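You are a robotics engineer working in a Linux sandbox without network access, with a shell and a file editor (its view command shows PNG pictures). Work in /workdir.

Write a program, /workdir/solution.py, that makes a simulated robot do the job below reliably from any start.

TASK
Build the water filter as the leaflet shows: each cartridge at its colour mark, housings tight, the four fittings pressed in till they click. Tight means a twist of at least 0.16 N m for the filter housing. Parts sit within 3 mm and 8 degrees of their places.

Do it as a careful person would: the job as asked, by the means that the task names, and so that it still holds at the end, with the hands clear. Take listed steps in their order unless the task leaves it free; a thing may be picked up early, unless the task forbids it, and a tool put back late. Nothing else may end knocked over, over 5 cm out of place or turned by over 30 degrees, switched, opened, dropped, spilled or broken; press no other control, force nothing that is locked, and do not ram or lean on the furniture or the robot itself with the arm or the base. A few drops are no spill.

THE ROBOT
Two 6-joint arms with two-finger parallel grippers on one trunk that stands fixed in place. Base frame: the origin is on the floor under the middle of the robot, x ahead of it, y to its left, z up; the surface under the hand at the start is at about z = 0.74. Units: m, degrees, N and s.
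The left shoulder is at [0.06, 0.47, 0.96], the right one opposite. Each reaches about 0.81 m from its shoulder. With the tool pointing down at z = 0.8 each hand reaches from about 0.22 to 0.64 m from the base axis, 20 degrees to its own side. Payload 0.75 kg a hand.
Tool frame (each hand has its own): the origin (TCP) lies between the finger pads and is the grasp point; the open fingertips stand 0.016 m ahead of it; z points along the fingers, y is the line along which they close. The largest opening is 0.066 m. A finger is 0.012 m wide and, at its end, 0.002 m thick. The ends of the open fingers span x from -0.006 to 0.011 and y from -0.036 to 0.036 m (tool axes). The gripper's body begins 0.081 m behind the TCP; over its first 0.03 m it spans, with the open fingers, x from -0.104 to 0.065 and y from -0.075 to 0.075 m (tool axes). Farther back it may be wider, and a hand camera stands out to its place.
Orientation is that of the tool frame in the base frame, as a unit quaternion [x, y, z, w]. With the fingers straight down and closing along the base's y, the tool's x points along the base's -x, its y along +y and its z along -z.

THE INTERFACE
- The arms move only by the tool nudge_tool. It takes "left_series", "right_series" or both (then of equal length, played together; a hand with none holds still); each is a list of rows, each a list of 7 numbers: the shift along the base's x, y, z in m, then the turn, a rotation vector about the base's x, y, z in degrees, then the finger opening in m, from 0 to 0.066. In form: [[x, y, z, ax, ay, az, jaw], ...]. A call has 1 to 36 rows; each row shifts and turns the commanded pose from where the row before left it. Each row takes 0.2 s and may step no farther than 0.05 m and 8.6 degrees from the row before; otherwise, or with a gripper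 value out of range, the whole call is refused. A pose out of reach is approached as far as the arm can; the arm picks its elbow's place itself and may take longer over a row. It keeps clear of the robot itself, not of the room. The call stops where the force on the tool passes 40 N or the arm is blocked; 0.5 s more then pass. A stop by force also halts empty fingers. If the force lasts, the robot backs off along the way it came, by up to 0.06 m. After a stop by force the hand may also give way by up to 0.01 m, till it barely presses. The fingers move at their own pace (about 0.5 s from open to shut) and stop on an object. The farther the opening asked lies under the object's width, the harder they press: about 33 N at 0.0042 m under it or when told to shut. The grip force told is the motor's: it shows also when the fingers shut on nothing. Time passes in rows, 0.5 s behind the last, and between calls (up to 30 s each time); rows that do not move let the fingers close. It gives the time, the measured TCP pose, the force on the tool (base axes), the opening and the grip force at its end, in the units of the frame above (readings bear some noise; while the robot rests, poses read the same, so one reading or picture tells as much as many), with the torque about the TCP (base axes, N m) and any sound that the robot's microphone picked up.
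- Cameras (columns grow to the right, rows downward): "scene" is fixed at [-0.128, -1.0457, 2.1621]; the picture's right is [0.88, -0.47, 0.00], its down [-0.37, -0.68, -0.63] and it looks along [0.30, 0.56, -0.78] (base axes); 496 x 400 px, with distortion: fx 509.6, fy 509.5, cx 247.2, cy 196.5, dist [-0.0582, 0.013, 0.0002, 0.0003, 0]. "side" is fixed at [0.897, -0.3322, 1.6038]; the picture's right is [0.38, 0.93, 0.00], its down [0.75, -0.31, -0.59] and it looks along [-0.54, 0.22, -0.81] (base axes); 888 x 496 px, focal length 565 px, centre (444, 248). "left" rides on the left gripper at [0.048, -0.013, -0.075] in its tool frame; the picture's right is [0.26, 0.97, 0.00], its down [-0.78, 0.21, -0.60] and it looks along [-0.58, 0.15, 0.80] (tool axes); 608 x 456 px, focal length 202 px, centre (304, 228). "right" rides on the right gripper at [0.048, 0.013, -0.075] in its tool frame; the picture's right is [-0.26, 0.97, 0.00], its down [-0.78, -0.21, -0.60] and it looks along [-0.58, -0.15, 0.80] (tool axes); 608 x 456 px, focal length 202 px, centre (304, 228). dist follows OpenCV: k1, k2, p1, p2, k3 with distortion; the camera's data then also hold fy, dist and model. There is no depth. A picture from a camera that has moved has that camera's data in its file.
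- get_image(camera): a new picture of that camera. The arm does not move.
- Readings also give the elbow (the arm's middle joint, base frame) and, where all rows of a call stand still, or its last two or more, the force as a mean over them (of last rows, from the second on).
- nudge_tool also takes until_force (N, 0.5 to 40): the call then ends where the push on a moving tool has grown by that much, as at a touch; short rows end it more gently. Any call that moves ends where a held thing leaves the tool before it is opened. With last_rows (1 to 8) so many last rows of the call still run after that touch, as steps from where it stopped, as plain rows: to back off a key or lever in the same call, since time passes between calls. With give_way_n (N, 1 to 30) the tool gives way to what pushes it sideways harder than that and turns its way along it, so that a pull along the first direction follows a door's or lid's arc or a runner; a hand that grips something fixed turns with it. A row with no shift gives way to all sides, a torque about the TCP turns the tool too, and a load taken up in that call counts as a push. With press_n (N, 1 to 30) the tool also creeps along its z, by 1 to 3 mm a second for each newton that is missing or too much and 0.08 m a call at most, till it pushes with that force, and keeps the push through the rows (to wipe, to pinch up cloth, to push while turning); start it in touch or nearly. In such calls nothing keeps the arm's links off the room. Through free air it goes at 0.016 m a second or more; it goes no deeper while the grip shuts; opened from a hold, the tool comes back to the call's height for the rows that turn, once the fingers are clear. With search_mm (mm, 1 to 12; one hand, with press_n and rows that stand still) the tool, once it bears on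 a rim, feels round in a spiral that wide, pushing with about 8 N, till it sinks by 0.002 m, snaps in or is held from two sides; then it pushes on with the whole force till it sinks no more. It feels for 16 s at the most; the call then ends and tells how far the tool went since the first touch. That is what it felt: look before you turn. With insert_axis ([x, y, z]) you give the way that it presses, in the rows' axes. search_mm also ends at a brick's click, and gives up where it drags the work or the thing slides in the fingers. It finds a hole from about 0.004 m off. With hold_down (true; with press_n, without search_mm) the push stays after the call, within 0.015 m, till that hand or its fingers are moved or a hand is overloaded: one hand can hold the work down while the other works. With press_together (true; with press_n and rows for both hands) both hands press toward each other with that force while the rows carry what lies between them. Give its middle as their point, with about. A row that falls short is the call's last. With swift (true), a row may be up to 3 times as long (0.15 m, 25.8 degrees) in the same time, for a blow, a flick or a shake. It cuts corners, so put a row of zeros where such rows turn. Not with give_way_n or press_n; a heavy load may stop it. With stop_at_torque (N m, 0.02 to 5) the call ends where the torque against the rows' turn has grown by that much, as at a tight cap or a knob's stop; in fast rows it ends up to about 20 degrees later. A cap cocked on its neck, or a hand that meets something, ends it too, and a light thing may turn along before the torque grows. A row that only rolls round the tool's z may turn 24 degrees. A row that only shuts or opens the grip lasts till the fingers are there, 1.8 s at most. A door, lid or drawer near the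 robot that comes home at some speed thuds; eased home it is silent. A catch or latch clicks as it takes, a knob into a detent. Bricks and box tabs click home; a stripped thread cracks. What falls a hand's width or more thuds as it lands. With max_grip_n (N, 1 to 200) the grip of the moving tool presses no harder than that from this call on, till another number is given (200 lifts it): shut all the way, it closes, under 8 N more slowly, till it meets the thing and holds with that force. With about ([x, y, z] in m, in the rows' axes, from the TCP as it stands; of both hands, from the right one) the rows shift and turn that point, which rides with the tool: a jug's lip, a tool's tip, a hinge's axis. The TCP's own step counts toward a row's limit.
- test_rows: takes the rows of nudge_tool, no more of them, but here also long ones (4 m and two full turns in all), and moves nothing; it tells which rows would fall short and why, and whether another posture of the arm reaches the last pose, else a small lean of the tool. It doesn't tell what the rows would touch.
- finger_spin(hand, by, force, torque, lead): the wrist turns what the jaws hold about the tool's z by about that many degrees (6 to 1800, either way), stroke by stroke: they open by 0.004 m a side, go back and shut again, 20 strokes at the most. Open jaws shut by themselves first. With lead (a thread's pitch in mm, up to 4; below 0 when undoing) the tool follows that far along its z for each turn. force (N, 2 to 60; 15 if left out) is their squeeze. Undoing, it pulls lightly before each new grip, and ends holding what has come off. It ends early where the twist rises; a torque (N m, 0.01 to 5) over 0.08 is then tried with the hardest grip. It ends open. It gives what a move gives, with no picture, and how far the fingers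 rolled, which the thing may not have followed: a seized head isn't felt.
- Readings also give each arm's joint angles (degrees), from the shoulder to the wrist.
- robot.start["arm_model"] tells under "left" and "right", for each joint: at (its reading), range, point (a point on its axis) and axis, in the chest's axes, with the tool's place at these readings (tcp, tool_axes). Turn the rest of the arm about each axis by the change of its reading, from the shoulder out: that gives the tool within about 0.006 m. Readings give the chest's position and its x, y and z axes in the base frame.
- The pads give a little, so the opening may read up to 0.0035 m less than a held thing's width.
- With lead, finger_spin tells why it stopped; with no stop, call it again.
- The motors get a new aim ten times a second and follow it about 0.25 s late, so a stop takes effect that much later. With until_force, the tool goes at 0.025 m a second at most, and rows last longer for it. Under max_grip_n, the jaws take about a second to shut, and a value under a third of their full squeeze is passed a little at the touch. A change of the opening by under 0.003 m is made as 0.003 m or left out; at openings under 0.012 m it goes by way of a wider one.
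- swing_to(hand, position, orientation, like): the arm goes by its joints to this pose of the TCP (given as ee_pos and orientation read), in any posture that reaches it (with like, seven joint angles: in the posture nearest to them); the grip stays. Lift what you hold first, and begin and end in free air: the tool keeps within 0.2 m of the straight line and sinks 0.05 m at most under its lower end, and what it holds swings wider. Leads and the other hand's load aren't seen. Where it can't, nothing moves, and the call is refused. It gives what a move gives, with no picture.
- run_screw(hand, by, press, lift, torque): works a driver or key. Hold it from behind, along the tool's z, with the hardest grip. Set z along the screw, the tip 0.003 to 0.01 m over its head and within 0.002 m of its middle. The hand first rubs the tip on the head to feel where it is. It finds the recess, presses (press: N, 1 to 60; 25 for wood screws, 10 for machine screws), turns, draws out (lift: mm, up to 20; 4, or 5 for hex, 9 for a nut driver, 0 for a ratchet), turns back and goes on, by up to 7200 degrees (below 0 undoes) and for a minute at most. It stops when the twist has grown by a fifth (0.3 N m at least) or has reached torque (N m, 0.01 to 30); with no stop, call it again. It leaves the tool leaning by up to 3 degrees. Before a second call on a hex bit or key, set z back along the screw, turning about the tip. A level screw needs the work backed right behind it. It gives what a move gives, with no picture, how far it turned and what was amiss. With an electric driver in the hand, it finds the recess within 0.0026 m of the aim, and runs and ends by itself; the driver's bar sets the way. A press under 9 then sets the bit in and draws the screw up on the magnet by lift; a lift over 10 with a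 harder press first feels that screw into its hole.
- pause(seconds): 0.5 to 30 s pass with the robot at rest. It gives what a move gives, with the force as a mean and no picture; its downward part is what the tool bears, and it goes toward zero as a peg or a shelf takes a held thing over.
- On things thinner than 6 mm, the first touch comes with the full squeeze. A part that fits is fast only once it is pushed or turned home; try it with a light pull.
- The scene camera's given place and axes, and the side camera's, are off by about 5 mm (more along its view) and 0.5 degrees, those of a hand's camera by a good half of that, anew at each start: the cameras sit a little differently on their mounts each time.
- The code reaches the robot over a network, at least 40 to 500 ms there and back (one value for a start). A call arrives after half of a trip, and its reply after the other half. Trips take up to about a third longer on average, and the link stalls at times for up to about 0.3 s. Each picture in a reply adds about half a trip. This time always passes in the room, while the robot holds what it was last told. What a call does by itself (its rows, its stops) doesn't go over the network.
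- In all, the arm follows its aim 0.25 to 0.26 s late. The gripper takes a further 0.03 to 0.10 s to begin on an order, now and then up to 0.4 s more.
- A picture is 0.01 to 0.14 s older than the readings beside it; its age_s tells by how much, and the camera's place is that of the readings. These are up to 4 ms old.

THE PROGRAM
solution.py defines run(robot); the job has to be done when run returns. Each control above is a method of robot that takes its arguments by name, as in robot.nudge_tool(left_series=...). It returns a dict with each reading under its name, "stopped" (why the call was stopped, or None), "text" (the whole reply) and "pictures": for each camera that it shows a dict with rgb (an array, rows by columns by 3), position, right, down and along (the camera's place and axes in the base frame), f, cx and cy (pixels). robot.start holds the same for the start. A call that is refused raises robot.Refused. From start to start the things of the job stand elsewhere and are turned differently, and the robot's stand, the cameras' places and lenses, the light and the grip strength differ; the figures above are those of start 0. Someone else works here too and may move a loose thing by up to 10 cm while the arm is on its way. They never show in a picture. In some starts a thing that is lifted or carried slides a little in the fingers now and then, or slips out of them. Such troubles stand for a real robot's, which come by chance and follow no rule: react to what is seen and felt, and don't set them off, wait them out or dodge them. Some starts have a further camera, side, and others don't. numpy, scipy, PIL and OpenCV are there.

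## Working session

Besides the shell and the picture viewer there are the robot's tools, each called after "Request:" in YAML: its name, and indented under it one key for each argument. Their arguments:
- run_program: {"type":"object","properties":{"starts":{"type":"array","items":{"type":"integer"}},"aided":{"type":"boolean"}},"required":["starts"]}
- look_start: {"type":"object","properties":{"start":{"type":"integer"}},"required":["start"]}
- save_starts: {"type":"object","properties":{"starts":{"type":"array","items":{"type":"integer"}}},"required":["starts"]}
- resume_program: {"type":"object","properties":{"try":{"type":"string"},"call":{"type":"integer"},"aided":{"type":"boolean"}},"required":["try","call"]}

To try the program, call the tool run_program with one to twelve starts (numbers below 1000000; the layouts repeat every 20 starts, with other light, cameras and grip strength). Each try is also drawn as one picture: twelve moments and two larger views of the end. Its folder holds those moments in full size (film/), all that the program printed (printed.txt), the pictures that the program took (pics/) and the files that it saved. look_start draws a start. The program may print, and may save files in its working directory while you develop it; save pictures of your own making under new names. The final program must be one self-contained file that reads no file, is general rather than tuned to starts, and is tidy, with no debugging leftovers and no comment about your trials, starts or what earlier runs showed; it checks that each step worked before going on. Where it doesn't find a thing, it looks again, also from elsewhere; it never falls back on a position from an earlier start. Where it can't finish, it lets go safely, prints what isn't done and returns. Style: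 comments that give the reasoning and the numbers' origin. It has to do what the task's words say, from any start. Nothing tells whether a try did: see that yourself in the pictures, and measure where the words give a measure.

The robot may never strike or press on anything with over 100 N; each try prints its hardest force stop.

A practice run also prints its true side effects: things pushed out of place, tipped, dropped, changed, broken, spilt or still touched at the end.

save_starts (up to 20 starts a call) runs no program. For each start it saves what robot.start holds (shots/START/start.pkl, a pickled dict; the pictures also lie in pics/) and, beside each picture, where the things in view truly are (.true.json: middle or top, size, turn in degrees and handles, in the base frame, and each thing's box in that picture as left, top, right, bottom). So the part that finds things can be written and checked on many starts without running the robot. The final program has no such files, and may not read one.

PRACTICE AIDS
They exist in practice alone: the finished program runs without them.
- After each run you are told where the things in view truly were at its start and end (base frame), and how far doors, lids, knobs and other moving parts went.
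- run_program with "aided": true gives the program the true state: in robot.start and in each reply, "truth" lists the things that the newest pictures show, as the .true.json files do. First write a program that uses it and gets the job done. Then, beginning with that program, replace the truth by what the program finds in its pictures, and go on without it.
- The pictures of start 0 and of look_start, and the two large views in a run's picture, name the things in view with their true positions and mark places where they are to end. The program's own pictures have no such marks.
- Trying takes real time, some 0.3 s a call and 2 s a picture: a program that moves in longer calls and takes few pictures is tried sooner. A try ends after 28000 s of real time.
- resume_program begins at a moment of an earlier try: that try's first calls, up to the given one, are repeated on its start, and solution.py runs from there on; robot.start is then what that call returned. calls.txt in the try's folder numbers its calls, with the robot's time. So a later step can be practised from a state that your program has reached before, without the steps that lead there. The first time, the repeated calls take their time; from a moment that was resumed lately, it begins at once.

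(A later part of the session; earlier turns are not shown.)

```bash
cd /workdir; cat src/e_arm.py
```

```text
# ------------------------------------------------------------------ the arms
SIDES = {'left': 1, 'right': -1}
# The hand cameras in their tool frames, as the readings have them.
MOUNTS = {'left': axes((0.2569, 0.9664, -0.0005), (-0.7753, 0.2058, -0.597), (-0.5769, 0.1538, 0.8022), (48.5, -13.0, -74.0)),
          'right': axes((-0.256, 0.9667, -0.0005), (-0.7754, -0.2055, -0.5971), (-0.5773, -0.1525, 0.8022), (48.1, 12.8, -74.6))}
# What may be wrong in the readings, as standard deviations: six joint zeros, the camera's place and turn on
# its mount, the shoulder's place (with the first guess of the board's) and its tilt.
ERRORS = np.r_[np.array([2, 1, 1, 3, 2.5, 3]) * DEG, [4] * 3, [0.3 * DEG] * 3, 12, 12, 5, [0.6 * DEG] * 2]
# What that model leaves unexplained in one picture's camera pose.
JITTER = np.diag(np.r_[[0.35] * 3, [0.07 * DEG] * 3] ** 2)
# From readings at rest: each joint hangs behind its aim by so much per mm of gravity's lever, and friction holds
# it back by its play whichever way it moves. On top of that every move ends with a random scatter.
DROOP = np.array([0, 2.26, 2.0, 2.35, 1.8, -1.1]) * DEG / 1000
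PLAY = np.array([0.27, 0.7, 0.44, 0.12, 0.1, 0.28]) * DEG
SCATTER = np.diag(np.r_[[0.6] * 3, [0.14 * DEG] * 3] ** 2)
# Torque per lag of each joint, from the force readings when pressing on the board (N m per degree).
STIFFNESS = np.array([1.1, 4.2, 3.8, 0.8, 1.65, 0.5]) / DEG
# Edges of a finger's outline in the tool frame, y counted from its inner face: two ends and the outward direction.
FINGER_EDGES = np.array([[(7.4, 0.06, 16.31), (1.0, -0.12, 15.91), (0, -0.3, 1)],
                         [(-2.6, 0.29, 12.75), (-15.48, 3.82, -23.72), (-1, -1, 0)],
                         [(9.06, 3.79, 12.51), (14.97, 16.24, -16.5), (1, 0.3, 0.3)]])


class Arm:
    """One arm: its calibration against the board, and motion that allows for the joints' friction."""

    def __init__(self, robot, name, world):
        self.robot, self.name, self.world, self.stand = robot, name, world, world.stand
        point = np.array(robot.start['arm_model'][name]['point'][1])
        self.shoulder = shift(np.round(1000 * (point + robot.start['chest position'])))
        self.errors, self.spread = np.zeros(len(ERRORS)), np.diag(ERRORS ** 2)
        self.sights, self.finger_sights, self.gain = [], [], np.ones(3)
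        self.jaw, self.rows = OPEN, []
        self.part = self.row = self.taken = self.held = None
        self.take(robot.start)
        self.lead = np.r_[np.zeros(6), PLAY]                            # learnt offsets and plays
        self.lead_spread = np.diag(np.r_[[0.03 * DEG] * 6, 0.2 * PLAY] ** 2)
        self.reset_aim()

    # -- where things truly are
    def base(self, errors=None):
        errors = self.errors if errors is None else errors
        return self.stand @ self.shoulder @ shift(errors[12:15]) @ turn(np.r_[errors[15:17], 0])

    def tool(self, q=None):
        return self.base() @ forward((self.q if q is None else q) + self.errors[:6])

    def mount(self, errors=None):
        return moved(MOUNTS[self.name], (self.errors if errors is None else errors)[6:12])

    def camera(self, q, errors):
        return self.base(errors) @ forward(q + errors[:6]) @ self.mount(errors)

    def joints(self, tool):
        return wrap(inverse(invert(self.base()) @ tool) - self.errors[:6])

    def clearance(self, tools, jaw, without, limit):
        """The room round hand and forearm. A fingertip may come nearer to the ground than to other things."""
        centres, radii = hand_balls(tools, jaw, SIDES[self.name])
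        elbow, wrist, _ = links(np.nan_to_num(inverse(invert(self.base()) @ tools)))
        forearm = place(wrist)[:, None] + np.array([0.2, 0.4, 0.6])[:, None] * place(elbow - wrist)[:, None]
        centres, radii = np.concatenate([centres, carry(self.base(), forearm)], 1), np.r_[radii, 45, 45, 45]
        low = (self.world.ground(centres[:, radii < 3]) - radii[radii < 3]).min(1)
        return np.minimum(self.world.distance(centres, radii, without, limit, ground=3).min(1), np.where(low > 0.7, limit, low))

    def camera_slope(self, q):
        pose = self.camera(q, self.errors)
        nudges = np.diag(ERRORS * 1e-3)
        return pose, np.array([difference(self.camera(q, self.errors + d), pose) / d.sum() for d in nudges]).T

    def look(self):
        """A picture whose camera is placed by the fixed edges in it; it also refines the calibration."""
        picture = self.robot.get_image(camera=self.name)['pictures'][self.name]
        q = inverse(invert(self.shoulder) @ camera_pose(picture) @ invert(MOUNTS[self.name]))
        pose, slope = self.camera_slope(q)
        view = View(picture, pose)
        centres, radii = hand_balls(pose @ invert(self.mount()), self.width)
        view.fingers = centres[:2 * len(FINGER)], radii[:2 * len(FINGER)]
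        spread = slope @ self.spread @ slope.T + JITTER
        world, slip = self.world, self.world.slip
        doubt = view.focal[0] * np.sqrt(np.trace(spread[3:, 3:])
                                        + (np.trace(spread[:3, :3]) + np.trace(world.slip_spread)) / 200 ** 2)    # pixels
        stages = [(40, (5, 3, 2), 6000), (12, (3, 2, 1.5), 500), (5, (1.5, 1), 0)]
        information, view.share = register(view, world, spread, stages[0 if doubt > 6 else 1 if doubt > 2 else 2:])
        if view.share > 0.3:
            firm = np.linalg.inv(world.slip_spread)
            own = np.linalg.inv(information + block_diag(1e-9 * np.eye(6), firm))[:6, :6]
            world.slip_spread = np.linalg.inv(information + block_diag(np.linalg.inv(spread), firm))[6:, 6:]
            self.sights.append((q, view.pose, np.linalg.inv(own + JITTER), slope))
            self.calibrate()
        else:
            view.move(pose)
            world.slide(slip)
        self.take(self.reply)
        self.gain = balance(view, world, self.gain)
        return view

    def sight_fingers(self, view):
        """Finds the camera's place on its mount from the outline of the empty fingers."""
        share = np.linspace(0, 1, 9)[:, None]
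        points, along, outward = (np.vstack(column) for column in zip(*[
            ((a + (b - a) * share + self.width / 2 * Y) * flip, (b - a + 0 * share) * flip, (out + 0 * share) * flip)
            for a, b, out in FINGER_EDGES for flip in ((1, 1, 1), (1, -1, 1))]))
        kept, view.pose = view.pose, self.mount()
        spread = self.spread[6:12, 6:12] + JITTER
        for span, widths, tries in ((30, (4, 2), 3000), (6, (2, 1), 0), (4, (1,), 0)):
            pixels, normal, gain = view.across(points, along, outward)
            steps, colours = profiles(view.image, pixels, normal, span)
            grey = np.sqrt(colours.mean(2))
            dark = np.roll(grey, 5, axis=1) < 0.55
            found, weight = peaks(steps, dark * 2 * gaussian_filter1d(grey, 1.5, axis=1, order=1) / 0.03)
            jacobian = -np.c_[gain, np.cross(points - view.eye, gain)]
            _, x, information, matched = align(found, weight, jacobian, difference(self.mount(), view.pose),
                                               spread, widths, tries)
            view.pose = moved(view.pose, x)
        if matched.mean() > 0.5:
            self.finger_sights.append((difference(view.pose, MOUNTS[self.name]), information / 2))
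            self.calibrate()
        view.pose = kept

    def calibrate(self):
        """Fits the errors to all sights; one that disagrees with the rest loses its weight."""
        self.sights = self.sights[:12] + self.sights[12:][-40:]
        q, poses, weights, slopes = (np.array(column) for column in zip(*self.sights))
        for step in range(4):
            information, pull = np.diag(ERRORS ** -2.0), -self.errors / ERRORS ** 2
            for mount, weight in self.finger_sights:
                information[6:12, 6:12] += weight
                pull[6:12] += weight @ (mount - self.errors[6:12])
            miss = difference(poses, self.camera(q, self.errors))
            trust = 1 / (1 + min(step, 1) * np.einsum('ni,nij,nj->n', miss, weights, miss) / 25)
            weighted = np.swapaxes(slopes, 1, 2) @ weights * trust[:, None, None]
            self.spread = np.linalg.inv(information + (weighted @ slopes).sum(0))
            self.errors = self.errors + self.spread @ (pull + np.einsum('nij,nj->i', weighted, miss))

    # -- motion
    def take(self, reply):
        """Keeps this arm's readings."""
        pose = shift(1000 * np.array(reply[self.name + '_ee_pos']))
        pose[:3, :3] = Rotation.from_quat(reply[self.name + '_orientation']).as_matrix()
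        self.q = inverse(invert(self.shoulder) @ pose)
        self.width = 1000 * reply[self.name + '_grip_width']
        self.twist = reply[self.name + '_wrist_torque'][2]
        self.reply = reply
        if self.part:
            self.part.pose = self.tool() @ self.held

    @staticmethod
    def lead_terms(q, way):
        """The droop, and what the plays are multiplied by. The shoulder's friction grows with its load."""
        elbow, wrist, tool = (pose[..., :3, :] for pose in links(q))
        hand = place(tool) - place(wrist)
        levers = np.stack([np.cross(axis, lever)[..., 2] for axis, lever in (
            (Z, hand), (elbow[..., 1], place(wrist)), (elbow[..., 1], place(wrist) - place(elbow)),
            (elbow[..., 2], hand), (wrist[..., 1], hand), (tool[..., 2], 100 * tool[..., 0]))], -1)
        return DROOP * levers, way * np.where(np.arange(6) == 1, 0.15 + np.abs(levers) / 590, 1)

    def aim_for(self, q, way):
        droop, friction = self.lead_terms(q, way)
        return q + droop + self.lead[:6] + friction * self.lead[6:]

    def reset_aim(self):
        """Rows only add to the robot's commanded pose; this makes it known without moving the arm."""
        self.aim = forward(self.aim_for(self.q, 0))
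        pose = self.shoulder @ self.aim
        self.take(self.robot.swing_to(hand=self.name, position=(place(pose) / 1000).tolist(),
                                      orientation=Rotation.from_matrix(pose[:3, :3]).as_quat().tolist(),
                                      like=self.reply[self.name + '_joint angles']))

    def queue(self, aims):
        """Adds rows that command these joint aims to those that wait to be sent."""
        units = np.repeat([1000, DEG], 3)
        for pose in forward(np.array(aims)):
            step = difference(pose, self.aim)
            for goal in between(self.aim, pose, int(max(norm(step[:3]) / 49, norm(step[3:]) / (8.5 * DEG))) + 1):
                row = (difference(goal, self.aim) / units).round(4)     # as the robot will round it
                self.rows.append([*row.tolist(), round(self.jaw / 1000, 4)])
                self.aim = moved(self.aim, row * units)

    def send(self, may_stop=False, **options):
        """Runs the rows that wait. Gives whether they were stopped, which is trouble unless it is looked for."""
        rows, self.rows = self.rows, []
        for k in range(0, len(rows), 36):
            self.take(self.robot.nudge_tool(**{self.name + '_series': rows[k:k + 36]}, **options))
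            if 'snap' in str(self.reply.get('heard')) and self.part and self.part.kind in FITTINGS:
                self.part.fitted = True
            if 'pop' in str(self.reply.get('heard')):
                self.world.loosen(place(self.tool()))
            stopped = self.reply['stopped'] or next((key for key in self.reply if 'out of reach' in key), None)
            if stopped:
                self.reset_aim()
                if not may_stop:
                    raise Trouble(f'the {self.name} arm stopped: {stopped}')
                return True
        return False

    def follow(self, path, pace=1.0, rest=3, free=True, bend=0, **options):
        """Runs through joint positions at so much of the top speed. Each aim leads its joint by the friction."""
        path = np.vstack([self.q, path])
        if np.isnan(path).any():
            raise Trouble(f'out of the {self.name} arm\'s reach')
        poses = forward(path)
        steps = difference(poses[1:], poses[:-1])
        cost = np.max([norm(steps[:, :3]) / 42, norm(steps[:, 3:]) / (7.5 * DEG),
                       np.abs(np.diff(path, axis=0)).max(1) / (10 * DEG)], axis=0) / pace + 1e-6
        clock = np.r_[0, np.cumsum(cost)]
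        # The waist overshoots after a sudden stop, so the speed falls off over the last rows.
        for count in range(1, 999):
            speed = np.minimum(np.minimum((np.arange(count) + 1) / 2, 1), 0.07 * 2.0 ** np.minimum(np.arange(count)[::-1], 9) / pace)
            if speed.sum() >= clock[-1]:
                break
        marks = np.r_[0, np.cumsum(speed)] / speed.sum() * clock[-1]
        path = np.stack([np.interp(marks, clock, joint) for joint in path.T], -1)
        ways, reach, turned = [np.zeros(6)], path[0], path[0]
        for q in path[1:]:
            going = np.abs(q - reach) > 0.03 * DEG
            ways.append(np.where(going, np.sign(q - reach), ways[-1]))
            turned = np.where(ways[-1] == ways[-2], turned, reach)
            reach = np.where(going, q, reach)
        ways[0] = ways[1]                                              # the first row only takes up the play
        aims = self.aim_for(path, np.array(ways)) + bend
        self.queue([*aims] + [aims[-1]] * rest)
        stopped = self.send(**options)
        if free and rest >= 2:
            self.learn_lead(ways[-1], np.abs(reach - turned) > 0.8 * DEG)
        return stopped

    def learn_lead(self, way, went):
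        """A Kalman step for the joints that have moved clearly one way."""
        scatter = np.linalg.inv(jacobian(self.q))[went]
        terms = np.c_[np.eye(6), np.diag(self.lead_terms(self.q, way)[1])][went]
        surprise = wrap(inverse(self.aim) - self.aim_for(self.q, way))[went]
        self.lead_spread[:6, :6] += (0.008 * DEG) ** 2 * np.eye(6)
        doubt = np.linalg.inv(terms @ self.lead_spread @ terms.T + scatter @ SCATTER @ scatter.T
                              + (0.04 * DEG) ** 2 * np.eye(went.sum()))
        if surprise @ doubt @ surprise < 40:                            # else the hand has touched something
            gain = self.lead_spread @ terms.T @ doubt
            self.lead = self.lead + gain @ surprise
            self.lead_spread = self.lead_spread - gain @ terms @ self.lead_spread

    def line(self, tool, pace=0.3, **options):
        """Moves the tool straight to a pose."""
        step = difference(tool, self.tool())
        count = int(max(norm(step[:3]) / 5, norm(step[3:]) / (3 * DEG))) + 1
        return self.follow(self.joints(between(self.tool(), tool, count)), pace, **options)

    def settle(self, tool, within, weights=(1, 1, 0.4)):
        """Moves again while the scatter leaves a miss; its upright part matters less."""
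        for _ in range(3):
            if norm((place(tool) - place(self.tool())) * weights) > within:
                self.line(tool, rest=2)

    def relax(self):
        """The next move first takes away what the aims push with."""
        self.queue([self.aim_for(self.q, 0)] * 2)

    def bend(self, force, point, twist=(0, 0, 0)):
        """How far the aims must lead the joints for the hand to push with this force (N) at this point."""
        moment = np.cross(point - place(self.tool()), force) / 1000 + twist
        wrench = spin(invert(self.base()), np.array([force / 1000, moment])).ravel()
        return wrench @ jacobian(self.q) / STIFFNESS

    def grip(self, jaw):
        """The next move first brings the fingers to this opening; they may begin 0.4 s late."""
        self.jaw = float(np.clip(jaw, 0, OPEN))
        self.queue([inverse(self.aim)] * 3)

    def holds(self, width):
        """Whether the fingers have shut on something of this width; the pads give by up to 3.5 mm."""
        return max(width - 5, 1.5) < self.width < width + 2.5

    def hold(self, part):
        """From now on the part goes with the hand: as it was taken, till a picture tells better."""
        self.part = part
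        self.taken = self.held = invert(self.tool()) @ part.pose

    def slid(self, pose):
        """The held part turns out to be here. The spout's round tube may then have rolled in the pads, too."""
        self.part.pose = pose
        self.part.oriented &= self.part.kind is not SPOUT
        self.hold(self.part)

    def regard(self, turned):
        """Counts the held part as so turned in its own frame."""
        self.taken, self.held = self.taken @ turned, self.held @ turned
        self.take(self.reply)
```

```bash
cd /workdir; cat src/f_plan.py
```

```text
# ------------------------------------------------------------------ planning
class Blocked(Trouble):
    """There is no room for a part or the hand that takes it."""


class Spot:
    """A pose for a part; given a world, in the frame of its manifold.

    The part goes there straight down from lift above; the last depth of that way is a close fit. A seal
    also has to be tipped there, by at least so many degrees.
    """

    def __init__(self, pose, lift=28.0, depth=0.0, cost=0.0, world=None, tilt=0):
        self.local, self.lift, self.depth, self.cost, self.world, self.tilt = pose, lift, depth, cost, world, tilt

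    @property
    def pose(self):
        return self.world.manifold @ self.local if self.world else self.local

    def tipped(self, tools, out, height, tilt):
        """Tool poses that hold a seal here, tipped down on the side away from the fingers, shifted that way, and raised."""
        far = unit(place(self.pose - tools @ shift(FINGERTIP)) * [1, 1, 0])
        return shift(out * far + height * Z) @ about(place(self.pose), np.cross(Z, far), tilt * DEG) @ tools

    def hand_cost(self, world, arm, tools, jaw, back, part, leeway=0.0):
        cost = hand_cost(world, arm, tools, jaw, back, self.lift, [part], leeway)
        if self.tilt:
            cost += hand_cost(world, arm, self.tipped(tools, 2, 0, self.tilt), jaw, 0, self.lift, [part], leeway) / 2
        return cost


def hand_cost(world, arm, tools, jaw, back, lift, without, leeway=0.0):
    """What speaks against tool poses that are also backed off along the fingers and lifted; inf if one cannot be.

    Leeway gives up so many mm, and twice as many degrees, of the room that a plan keeps in hand.
    """
    shape = tools.shape[:-2]
    tools, jaw, back = tools.reshape(-1, 4, 4), np.broadcast_to(jaw, shape).ravel(), np.broadcast_to(back, shape).ravel()
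    cost = np.full(len(tools), np.inf)
    left = np.nonzero(tools[:, 2, 2] < 0.1)[0]
    if len(left):
        left = left[slack(arm.joints(tools[left])) > -2 * leeway * DEG]
    if len(left):
        retreat = shift(-back[left, None] * Z)
        q = arm.joints(np.stack([tools[left], tools[left] @ retreat, shift(lift * Z) @ tools[left]]))
        room, swing = slack(q).min(0) + 2 * leeway * DEG, np.nan_to_num(np.abs(q - q[0])).max((0, 2))
        cost[left] = np.where((room > 0) & (swing < 45 * DEG), (6 / (np.maximum(room, 0) / DEG + 4)) ** 2 + swing ** 2, np.inf)
        cost[left] += 0.5 * (1 + tools[left, 2, 2]) + 0.05 * q[0, :, 5] ** 2
    for share in (0, 0.3, 0.65, 1):
        left = np.nonzero(np.isfinite(cost))[0]
        if len(left):
            gap = arm.clearance(tools[left] @ shift(-share * back[left, None] * Z), jaw[left], without, 10) + leeway
            cost[left] += np.where(gap > 1, (1 if share == 0 else 0.3) * (5 / (np.maximum(gap, 1) + 1)) ** 2, np.inf)
    return cost.reshape(shape)


def grasp_costs(world, arm, part, spot, leeway=0.0):
    kind = part.kind
    tools = spot.pose @ kind.grasps
    return kind.cost[:, None] / 2 + spot.hand_cost(world, arm, tools, kind.jaw[:, None], kind.back[:, None], part, leeway)


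def taking_costs(world, arm, part):
    """The same where the part lies now. There is no choice of place, so a tight grasp is only dear."""
    return np.minimum(grasp_costs(world, arm, part, Spot(part.pose)), 25 + grasp_costs(world, arm, part, Spot(part.pose), 2))


def placing_costs(world, arm, spot):
    """The same for the part that the arm holds, for each of its symmetric twins."""
    kind = arm.part.kind
    tools = spot.pose @ kind.symmetry @ invert(arm.held)
    return spot.hand_cost(world, arm, tools, kind.jaw[arm.row], kind.back[arm.row], arm.part, 1.5)


def resting(world, shape, poses):
    """These poses, lowered till the shape touches the floor."""
    points = carry(poses, shape.feet)
    return shift((world.floor(points) - points[..., 2]).max(-1)[..., None] * Z) @ poses


def holder_spot(world, holder, yaw):
    x, y, tip, rim = holder
    return Spot(shift((x, y, tip)) @ yaw, rim - tip + 12, rim - tip, 2, world if tip else None)


def stopovers(world, part, rests=()):
    """Endless free places where a part can be left, to be taken anew."""
    kind, rng = part.kind, world.rng
    rests = [rest for rest in chain(kind.rests, rests) if rest[1] is not None]
    for _ in range(20000):
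        yaw = turn(Z, rng.uniform(0, 2 * np.pi))
        if kind.holders and (not rests or rng.random() < 0.3):
            spot = holder_spot(world, kind.holders[rng.integers(len(kind.holders))], yaw)
            points = carry(spot.pose, kind.shape.skin[kind.shape.skin[:, 2] > spot.depth + 10])
        else:
            attitude, cost = rests[rng.integers(len(rests))]
            at = rng.uniform(np.array(BOARD[0]) + 40, np.array(BOARD[1]) - 40)
            pose = resting(world, kind.shape, shift((*at, 0)) @ yaw @ attitude @ rng.choice(TURNS[:24 if kind.round else 1])
                           @ shift(-kind.shape.middle))
            low = carry(pose, kind.shape.middle)[2] < 20                # a low part may be let fall from under the fingertips
            drop = 6 * (low and rng.random() < 0.4)
            spot, points = Spot(shift(drop * Z) @ pose, cost=cost + drop), carry(pose, kind.shape.skin)
            if world.block(points, np.inf).min() < 15 or slab(points, BOARD, 0, np.inf).max() > -15:
                continue
        if world.distance(points, without=[part], ground=50).min() > 8:
            yield spot


def route(world, arms, part, goal, known=(), enough=8.0):
    """The cheapest chain of transfers to the goal: its cost, the first arm and grasp row, and the spots.

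    Stopovers are drawn till a chain is good enough; what counts as good grows with their number.
    """
    holder = next((arm for arm in arms if arm.part is part), None)
    here = np.array([taking_costs(world, arm, part).min(1) for arm in arms])
    tables, hops, spots, first = [], np.zeros((0, 0)), [], []
    if not (holder or np.isfinite(here).any()):
        raise Blocked(f'no room to grasp the {part.kind.name}')
    for spot in islice(chain([goal], known, stopovers(world, part)), 400):
        spots.append(spot)
        tables.append(np.array([grasp_costs(world, arm, part, spot).min(1) for arm in arms]))
        if not np.isfinite(tables[0]).any():
            break
        first.append(placing_costs(world, holder, spot).min() if holder else (here + tables[-1]).min())
        hops = np.pad(hops, (0, 1))
        hops[-1] = hops[:, -1] = (np.array(tables) + tables[-1]).min((1, 2))
        rest, onward = dijkstra(hops + [3 + spot.cost for spot in spots], indices=0, return_predecessors=True)
        total = rest + first
        if total.min() < enough + 0.35 * len(spots):
            order = [total.argmin()]
            arm, row = np.unravel_index((here + tables[order[0]]).argmin(), here.shape)
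            while order[-1]:
                order.append(onward[order[-1]])
            return total.min(), holder or arms[arm], row, [spots[k] for k in order]
    raise Blocked(f'no way to carry the {part.kind.name} to its place')


def vantages(world, arms, target, without):
    """Arms and tool poses from which a hand camera looks down on a point: the best first, then from other sides."""
    leans = turn(Y, np.pi - np.arange(0, 61, 15) * DEG)[:, None, None]
    tools = (shift(target) @ TURNS[::2, None, None, None] @ leans @ TURNS[::6, None]
             @ shift([(-35, 0, -distance) for distance in (95, 130, 170)])).reshape(-1, 4, 4)
    tools = tools[place(tools)[:, 2] > 120]                             # above parts whose place is not known
    sights = place(tools @ MOUNTS['left']) - target
    rays = unit(sights)
    hidden = world.distance(target + rays[:, None] * np.arange(30, 160, 10)[:, None], 0, without).min(1) < 5
    costs = np.array([0.3 * hand_cost(world, arm, tools, OPEN, 0, 0, []) + np.abs(arm.joints(tools) - arm.q) @ LEVERS / 1000
                      for arm in arms]) + 5 * hidden + 4 * (1 - rays[:, 2]) + norm(sights) / 60
    costs = np.nan_to_num(costs, nan=np.inf, posinf=np.inf)
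    while np.isfinite(costs.min()):
        k, best = np.unravel_index(costs.argmin(), costs.shape)
        yield arms[k], tools[best]
        costs += 4 * (rays @ rays[best] > 0.85)


def best_stroke(world, arms, seat):
    """The arm, the grasp in the middle of the stroke, and the angle of the longest easy turn of a housing."""
    step, count = 7.5 * DEG, 48
    grasps = (turn(Z, step * np.arange(count)) @ shift(np.array([62, 80])[:, None] * Z)[:, None, None]
              @ turn(Y, np.pi - np.arange(-75, 76, 5) * DEG)[:, None] @ shift(-PAD)).reshape(-1, count, 4, 4)
    options = []
    for arm in arms:
        tools = shift(4.5 * Z) @ seat.pose @ grasps
        costs, q = hand_cost(world, arm, tools, OPEN, 0, 4.5, []), arm.joints(tools)
        costs[np.abs(q - np.roll(q, 1, 1)).max(2) > 17 * DEG] = np.inf    # the wrist would flip
        worst = hand_cost(world, arm, tools, OPEN, 50, 0, [])
        for half in range(1, 15):
            worst = np.max([worst, np.roll(costs, half, 1), np.roll(costs, -half, 1)], axis=0)
            options.append((40 / half + worst.min(), arm, grasps.reshape(-1, 4, 4)[worst.argmin()], 2 * half * step))
    cost, *stroke = min(options, key=lambda option: option[0])
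    if np.isinf(cost):
        raise Blocked('no room to turn the housing')
    return stroke


def best_nudge(world, arms, seal, seat):
    """The arm and the tool poses with which shut fingertips wipe the high side of a hanging seal outwards and down.

    Their long side had best lie across its wall. They end just outside the neck, 3 mm below its rim.
    """
    rims = carry(seal.pose, np.vstack([circle(z * Z, 26.5, 72)[0] for z in (0, 8)]))
    high = rims[rims[:, 2].argmax()]
    out = unit((high - place(seat.pose)) * [1, 1, 0])
    way_down, share = place(seat.pose) * [1, 1, 0] + 28 * out + (NECK_TOP - 3) * Z - high, np.linspace(0, 1, 6)[:, None]
    path = high + np.vstack([8 * Z, way_down * np.where(Z, share, np.sin(share * np.pi / 2))])
    hands = (TURNS[:, None, None] @ turn(Y, np.pi - np.arange(0, 46, 15) * DEG)[:, None] @ TURNS[::2]).reshape(-1, 4, 4)
    hands = hands @ shift(5 * hands[:, 2, :1] * X - FINGERTIP)            # a leaning tip touches with its lower corner
    costs = np.array([hand_cost(world, arm, shift(path[-1] + 7 * Z) @ hands, 0, 0, 30, [seal])
                      + np.abs(arm.joints(shift(high) @ hands) - arm.q) @ LEVERS / 1000 for arm in arms])
    costs = np.nan_to_num(costs + 6 * (1 - np.abs(hands[:, :3, 0] @ out)), nan=np.inf, posinf=np.inf)
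    if np.isinf(costs.min()):
        raise Blocked('no room to push the seal down')
    k, best = np.unravel_index(costs.argmin(), costs.shape)
    return arms[k], shift(path) @ hands[best]


def way(world, arm, goal):
    """Joint positions that take the hand, with the part it holds, to the goal: up as far as needed, over, down.

    Where the hand is hemmed in, it first goes straight up or back.
    """
    if np.isnan(goal).any():
        raise Trouble(f'out of the {arm.name} arm\'s reach')
    raises = np.array([(0, -up, fold, 0, 0, 0) for up, fold in
                       ((0, 0), (5, 0), (10, 0), (10, 8), (17, 2), (20, 14), (27, 4), (36, 22), (45, 10))]) * DEG
    best, part = (np.inf, None), arm.part
    starts = arm.joints(np.array([shift(50 * Z) @ arm.tool(), arm.tool() @ shift(-50 * Z)]))
    pairs = sorted(product(raises, raises), key=lambda pair: -pair[0][1] - pair[1][1])
    for start, (first, last) in product([arm.q, *starts[slack(starts) > -4 * DEG]], pairs):
        if start is not arm.q and best[0] < 8:
            break
        corners = [arm.q, start, np.clip(start + first, LOW, HIGH), np.clip(goal + last, LOW, HIGH), goal]
        path = np.vstack([arm.q] + [np.linspace(a, b, int(np.abs(b - a) @ LEVERS / 22) + 2)[1:]
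                                    for a, b in zip(corners, corners[1:])])
        tools = arm.tool(path)
        gap = arm.clearance(tools, arm.width if part else arm.jaw, [part], 22)
        if part:
            points = carry(tools @ arm.held, part.shape.skin[::3])
            gap = np.minimum(gap, world.distance(points, without=[part], limit=22).min(1))
        # Fast moves stray by some millimetres and cut corners, so the room asked for grows away from the ends.
        gone = np.r_[0, np.cumsum(np.abs(np.diff(path, axis=0)) @ LEVERS)]
        wanted = np.minimum(np.minimum(gap[0] + 0.15 * gone, gap[-1] + 0.15 * (gone[-1] - gone)) - 2, 20)
        lack = (wanted - gap).max() + 100 * (gap.min() < min(gap[0], max(gap[-1], -2), 3) - 1)
        if lack < best[0]:
            best = lack, path[1:]
        if lack <= 0:
            break
    if best[0] > 100:
        raise Trouble('no free way for the arm')
    return best[1], 1.0 if best[0] <= 0 else 0.4
```

```bash
cd /workdir; cat src/d_parts.py
```

```text
# ----------------------------------------------------------------- the parts
OPEN = 66.0
# The hand as balls (x, y, z, radius) in the tool frame, from its outline in the other hand's pictures. A
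# finger's y counts from its inner face. The bulky balls include some 5 mm to spare.
FINGER = np.array([(x, y, z, r) for z, y, r, xs in (
    (15, 1, 1, (-0.5, 4, 8.5)), (9, 2.3, 2.3, (-2.5, 3, 8)), (1, 4, 4, (-3, 2, 7)), (-9, 6.5, 6, (-5, 1, 7)),
    (-22, 10, 9, (-7, 6)), (-40, 14.5, 12.5, (-11, 10)), (-62, 18, 15, (-16, 10))) for x in xs])
PALM = np.array([(x, y, -97, 27) for x in (-10, 3) for y in (-58, -30, 0, 30, 58)]
                + [(-50, 0, -108, 36), (-80, 0, -108, 34), (0, 0, -140, 42), (0, 0, -195, 44)])
PAD = np.array([3.0, 0, 0])                                            # the pads' centre line passes here
FINGERTIP = np.array([3.4, 0, 16])
TURNS = turn(Z, np.arange(24) * 15 * DEG)
SIDEWAYS, UPSIDE_DOWN = turn(Y, np.pi / 2), turn(Y, np.pi)


def hand_balls(tools, jaw, side=0):
    """Centres and radii of the balls for tool poses and jaw openings. The camera sits off to one side."""
    balls = np.vstack([FINGER, FINGER * [1, -1, 1, 1], PALM, (46, -13 * side, -83, 25)])
    opening = np.r_[[0.5] * len(FINGER), [-0.5] * len(FINGER), [0] * (len(PALM) + 1)]
    centres = balls[:, :3] + np.multiply.outer(jaw, opening[:, None] * Y)
    return carry(tools, centres), balls[:, 3]


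class Kind:
    """A kind of part: its shape, the poses it can rest in, and a table of the ways to take it.

    Grasps are tool poses in the part's frame; those that differ only by the part's symmetry share a row.
    """

    def __init__(self, name, shape, rests, symmetry=TURNS, holders=()):
        self.name, self.shape, self.rests, self.symmetry, self.holders = name, shape, rests, symmetry, holders
        self.rows = []
        # Points that tell two poses apart: the ends of the axis, and one beside it unless the part is round.
        self.round = norm(shape.middle[:2]) < 1
        self.marks = np.array([0 * Z, shape.height * Z, shape.middle * [2.5, 2.5, 1]])

    def add(self, rows):
        """Rows are (grasp, width, opening, way back till the fingers are clear, cost)."""
        self.rows += rows
        grasps, self.width, self.jaw, self.back, self.cost = map(np.array, zip(*self.rows))
        self.grasps = self.symmetry @ grasps[:, None]
        return self

    def handle(self, width, frame, half, heights, depths, turns=TURNS[:1], weight=0.0, cost=0.0):
        """Adds grasps across a stretch of a frame's z: at these heights, so far towards the fingertips, at any lean.

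        A short line of contact costs more, and so does a heavy part's lever: either lets it pivot in the pads.
        """
        stretch = carry(frame, np.linspace(-half, half, 41)[:, None] * Z)
        rows = []
        for height, depth, lean, azimuth in product(heights, depths, range(0, 360, 15), turns):
            grasp = frame @ shift(height * Z) @ azimuth @ turn(Y, lean * DEG) @ shift(-PAD - depth * Z)
            x, _, z = carry(invert(grasp), stretch).T
            touch = (z < 15.5) & (z > -14) & (x < 10) & (x > np.maximum(-2 - (15 - z) / 3, -7))
            length = touch.mean() * 2 * half
            if length > min(7, half):
                lever = norm(stretch[touch].mean(0) - self.shape.middle)
                back = np.clip(22 - carry(invert(grasp), self.shape.skin)[:, 2].min(), 35, 75)
                rows.append((grasp, width, min(width + 14, OPEN), back,
                             cost + (10 / length) ** 2 + weight * ((lever / 20) ** 2 + depth / 9) + (depth / 13) ** 6))
        grasps, _, jaw, back, _ = map(np.array, zip(*rows))
        fits = np.ones(len(rows), bool)
        for share, opening, room in ((0, width, -0.7), (0, jaw, 2), (0.25, jaw, 2), (0.5, jaw, 2), (0.75, jaw, 2)):
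            centres, radii = hand_balls(grasps @ shift(-share * back[:, None] * Z), opening)
            fits &= (self.shape.distance(centres) - radii).min(1) > room
        return self.add([row for row, good in zip(rows, fits) if good])


def wall_grasp(lean, side):
    """A seal is pinched by the upper 4.5 mm of its wall, so that the rest can go over a neck.

    It centres itself on the pinch, which lies towards the lower corner of a leaning fingertip.
    """
    corner = 5 * np.sin(lean * DEG)
    tip = shift((0.85 * corner, 25.7 * side, 3.5 + abs(corner))) @ turn(Y, np.pi - lean * DEG)
    return tip @ shift(-FINGERTIP), 4, 12, 35, 0


# Sizes are from the outlines in close pictures. A rest comes with the cost of leaving the part so, or None.
# A holder is a hole for a stem: x, y, the height of the tip in it, and of its rim. A socket's catch holds a stem up.
PLUG_HOLDERS = [(0, y, 0, 10.4) for y in (190, 255.5, 321)]
FITTING_HOLDERS = [(10, -195.5, 0, 16), (45, -290, 0, 16)] + [(*SOCKETS[name], 33, 47.6) for name in ('elbow', 'meter')]
SPOUT_HOLDERS = [(190, -305, 0, 16), (*SOCKETS['spout'], 33, 47)]
UPRIGHT, PORT = TURNS[0], shift(31 * Z) @ SIDEWAYS

SEAL = Kind('seal', Shape([disc('black', 28, 0, 8, bore=24)]), [(UPRIGHT, 0)])
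SEAL.add([wall_grasp(lean, side) for lean in range(-60, 61, 15) for side in (1, -1)])

CARTRIDGES = [Kind(colour + ' cartridge', Shape([disc(colour, 19, 0, 84, (1.5, 1.5), 6.2)], 8),
                   [(UPRIGHT, 0), (SIDEWAYS, 20)], np.concatenate([TURNS, shift(84 * Z) @ UPSIDE_DOWN @ TURNS])
                   ).handle(38, shift(42 * Z), 40, (0, 12, 24), (0, 9), weight=0.6) for colour in ('white', 'black', 'orange')]

PLUG = Kind('plug', Shape([disc('blue', 5.8, 0, 13, (1.2, 0)), disc('blue', 13, 12, 24, (0, 1.5))], 4),
            [(UPRIGHT, 4), (UPSIDE_DOWN, 0), (SIDEWAYS, 3), (turn(Y, 56 * DEG), None)], holders=PLUG_HOLDERS)
PLUG.handle(26, shift(17.3 * Z), 5.3, (0,), (3, 9)).handle(26, shift(17.3 * Z), 5.3, (-2,), (12.5,))
PLUG.handle(11.6, shift(6.5 * Z), 5.5, (-2,), (12,), cost=1)

HOUSING = Kind('housing', Shape([disc('collar', 28, 0, 16, bore=26), disc('clear', 26, 16, 98, (0, 4))], 8),
               [(UPRIGHT, 0), (UPSIDE_DOWN, None), (turn(Y, 91.3 * DEG), 8)])
HOUSING.handle(52, shift(55 * Z), 39, (-19, -7, 5, 17, 27), (0, 9), weight=0.6)

ELBOW = Kind('elbow', Shape([disc('white', 3.8, 0, 17, (1, 0)), disc('white', 8, 16, 41, (0, 2.3)),
                             disc('white', 8, 0, 22, (0, 1.3), pose=PORT), disc('blue', 6, 21, 25, pose=PORT)], 3.5),
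             [(SIDEWAYS @ TURNS[6], 0), (SIDEWAYS @ TURNS[18], 0), (UPRIGHT, None)], TURNS[:1], FITTING_HOLDERS)
# The fingertips stay 3 mm above the elbow's shoulder, or they would shut on the socket under it.
ELBOW.handle(16, shift(27.5 * Z), 11.5, (2,), (8, 11), TURNS[::12])
ELBOW.handle(33, shift((8.5, 0, 31)), 6, (0,), (6, 10, 12.5), TURNS[6::12])
ELBOW.handle(16, PORT @ shift(15 * Z), 7, (2,), (11,), TURNS[5:8], cost=2).handle(7.6, shift(8 * Z), 7, (-1,), (11,), TURNS, cost=2)

METER = Kind('meter', Shape([disc('brass', 3.8, 0, 17, (1.2, 0)), disc('chrome', 6, 16, 22), disc('chrome', 15, 21, 34),
                             disc('chrome', 16, 33.5, 36, (0, 1)), disc('dial', 14.2, 36, 36.1)], 3.5),
             [(UPRIGHT, 10), (UPSIDE_DOWN, 0), (SIDEWAYS, 4)], TURNS[:1], FITTING_HOLDERS)
METER.handle(32, shift(28.5 * Z), 7.5, (0,), (3, 10), TURNS).handle(7.6, shift(8 * Z), 7, (-1,), (10,), TURNS[::2], cost=2)

WHEEL = Kind('handwheel', Shape([disc('black', 15, 0, 20, (0, 3.3)), disc('blue', 6, 20, 20.1)], 4),
             [(UPRIGHT, 0), (UPSIDE_DOWN, 0), (SIDEWAYS, 4)])
WHEEL.handle(30, shift(8.5 * Z), 8.5, (3,), (7, 11))

ARCH = [(0, 38), (0, 112), (2.2, 123), (8.4, 132), (17.6, 138.3), (31.5, 141), (45.4, 138.3), (54.6, 132), (60.8, 123), (63, 106)]
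SPOUT = Kind('spout', Shape([disc('chrome', 5.3, 0, 17, (1, 0)), disc('chrome', 9, 16, 42, (0, 4))] + bend('chrome', 5, ARCH), 6),
             [(UPRIGHT, None), (SIDEWAYS @ TURNS[6], 12), (SIDEWAYS @ TURNS[18], 12)], TURNS[:1], SPOUT_HOLDERS)
# Chrome slides in the pads at about the force that clicks it in, so the spout is held just above its shoulder.
# The fingertips flex and squeeze a thin tube out; they are only used where the ground leaves no choice.
SPOUT.handle(10, shift(77 * Z), 35, (-20,), (3,), TURNS).handle(10, shift(77 * Z), 35, (-20,), (10,), TURNS, cost=5)
FITTINGS = ELBOW, METER, SPOUT, WHEEL


class Thing:
    def __init__(self, shape, pose):
        self.shape, self.pose = shape, pose

    @property
    def middle(self):
        return carry(self.pose, self.shape.middle)


class Part(Thing):
    def __init__(self, kind, pose):
        super().__init__(kind.shape, pose)
        self.kind, self.spread, self.quality = kind, np.eye(6), -1.0
        self.lost = self.verified = self.fitted = False
        self.misses = 0                                                 # how often it was not where it seemed to be
        self.oriented = kind not in (METER, SPOUT)                      # their turn takes a look from above
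        self.turned, self.tight = 0.0, kind is not HOUSING              # how far a housing is screwed on


def fixtures():
    """What stands on the manifold, and what on the board."""
    def upright(at, *pieces):
        return Thing(Shape(pieces, 20), shift((*at[:2], 0)))
    return ([upright(at, disc('white', 23, DECK, NECK_TOP, bore=19.8), disc('white', 5.8, DECK, 58)) for at in NECKS]
            + [upright(SOCKETS[name], disc('white', radius, DECK, 47.5, bore=radius - 5))
               for name, radius in (('elbow', 9.1), ('meter', 9.1), ('spout', 10.5))]
            + [upright(SOCKETS['wheel'], disc('white', 12, DECK, 40), disc('brass', 4, 39, 53))],
            [upright(at, disc('board', 26, 0, 10)) for at in SEALS]
            + [upright(at, disc('board', 12.5 if at in PLUG_HOLDERS else 11, 0, at[3], bore=6))
               for at in PLUG_HOLDERS + FITTING_HOLDERS + SPOUT_HOLDERS if not at[2]])


def slab(points, corners, radius, top):
    """A lower bound of the distance from a block with round corners."""
    low, high = np.array(corners)
    x, y = (np.abs(points[..., k] - (low[k] + high[k]) / 2) - (high[k] - low[k]) / 2 + radius for k in (0, 1))
    side = np.hypot(np.maximum(x, 0), np.maximum(y, 0)) + np.minimum(np.maximum(x, y), 0) - radius
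    return np.maximum(side, points[..., 2] - top)


class World:
    """Everything that a hand or a part can run into, in the work frame."""

    def __init__(self, stand):
        self.stand, self.parts, self.rng = stand, [], np.random.default_rng(0)
        self.riders, self.stands = fixtures()
        self.fixtures = self.riders + self.stands
        self.manifold, self.slip, self.slip_spread = np.eye(4), np.zeros(3), np.zeros((3, 3))
        self.jolt(0.1)
        self.leaflet = shift((330, -12, TABLE)) @ turn(Y, LEAFLET[2])      # its lower edge's middle, till it is seen

    def slide(self, slip):
        """Gives the manifold, with all that is fitted to it, another shift (x, y) and turn."""
        pose = shift((*slip[:2], 0)) @ about(PIVOT, Z, slip[2])
        for thing in self.riders + [part for part in self.parts if part.fitted]:
            thing.pose = pose @ invert(self.manifold) @ thing.pose
        self.manifold, self.slip = pose, slip

    def jolt(self, by):
        """The manifold may have slipped by about so much."""
        self.slip_spread = self.slip_spread + np.diag([by, by, by / 120]) ** 2

    def loosen(self, point):
        """After a pop: the fitting next to this point has come out of its catch."""
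        fittings = [part for part in self.parts if part.fitted and part.kind in FITTINGS]
        if fittings:
            min(fittings, key=lambda part: part.shape.distance(carry(invert(part.pose), point[None]))[0]).fitted = False

    def block(self, points, top=DECK):
        return slab(carry(invert(self.manifold), points), MANIFOLD, 24.5, top)

    def floor(self, points):
        """The height of what lies under points: table, board, a seal's pedestal or the manifold."""
        pedestal = np.min([norm((points - at)[..., :2]) for at in SEALS], axis=0) < 26
        return np.select([self.block(points, np.inf) < 0, pedestal, slab(points, BOARD, 0, np.inf) < 0], [DECK, 10, 0], TABLE)

    def ground(self, points):
        """Table, board, manifold, the robot's bench, the leaflet that leans back behind the manifold, the wall."""
        x, y, z = np.moveaxis(points, -1, 0)
        bench = np.maximum(x - self.stand[0, 3] - 195, z - self.stand[2, 3] - 835)
        behind, across, up = np.moveaxis(carry(invert(self.leaflet), points), -1, 0)
        leaflet = np.max([-behind, np.abs(across) - LEAFLET[0] / 2, up - LEAFLET[1]], axis=0) - 1
        return np.min([z - TABLE, slab(points, BOARD, 0, 0), self.block(points), bench, leaflet, 700 - y], axis=0)

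    def distance(self, points, radii=0.0, without=(), limit=20.0, ground=0.0):
        """How far balls are from everything, up to the limit. The ground counts as so much farther off."""
        radii = np.broadcast_to(radii, points.shape[:-1]).ravel()
        flat = points.reshape(-1, 3)
        gap = np.minimum(self.ground(flat) - radii + ground, limit)
        low = np.nonzero(flat[:, 2] - radii < 200 + limit)[0]
        x, y = flat[low, 0], flat[low, 1]
        reach = radii[low] + limit
        for thing in self.fixtures + self.parts:
            if thing not in without:
                middle = thing.middle
                near = low[(x - middle[0]) ** 2 + (y - middle[1]) ** 2 < (reach + thing.shape.radius) ** 2]
                near = near[flat[near, 2] - radii[near] < middle[2] + thing.shape.radius + limit]
                if len(near):
                    gap[near] = np.minimum(gap[near], thing.shape.distance(carry(invert(thing.pose), flat[near])) - radii[near])
        return gap.reshape(points.shape[:-1])
```

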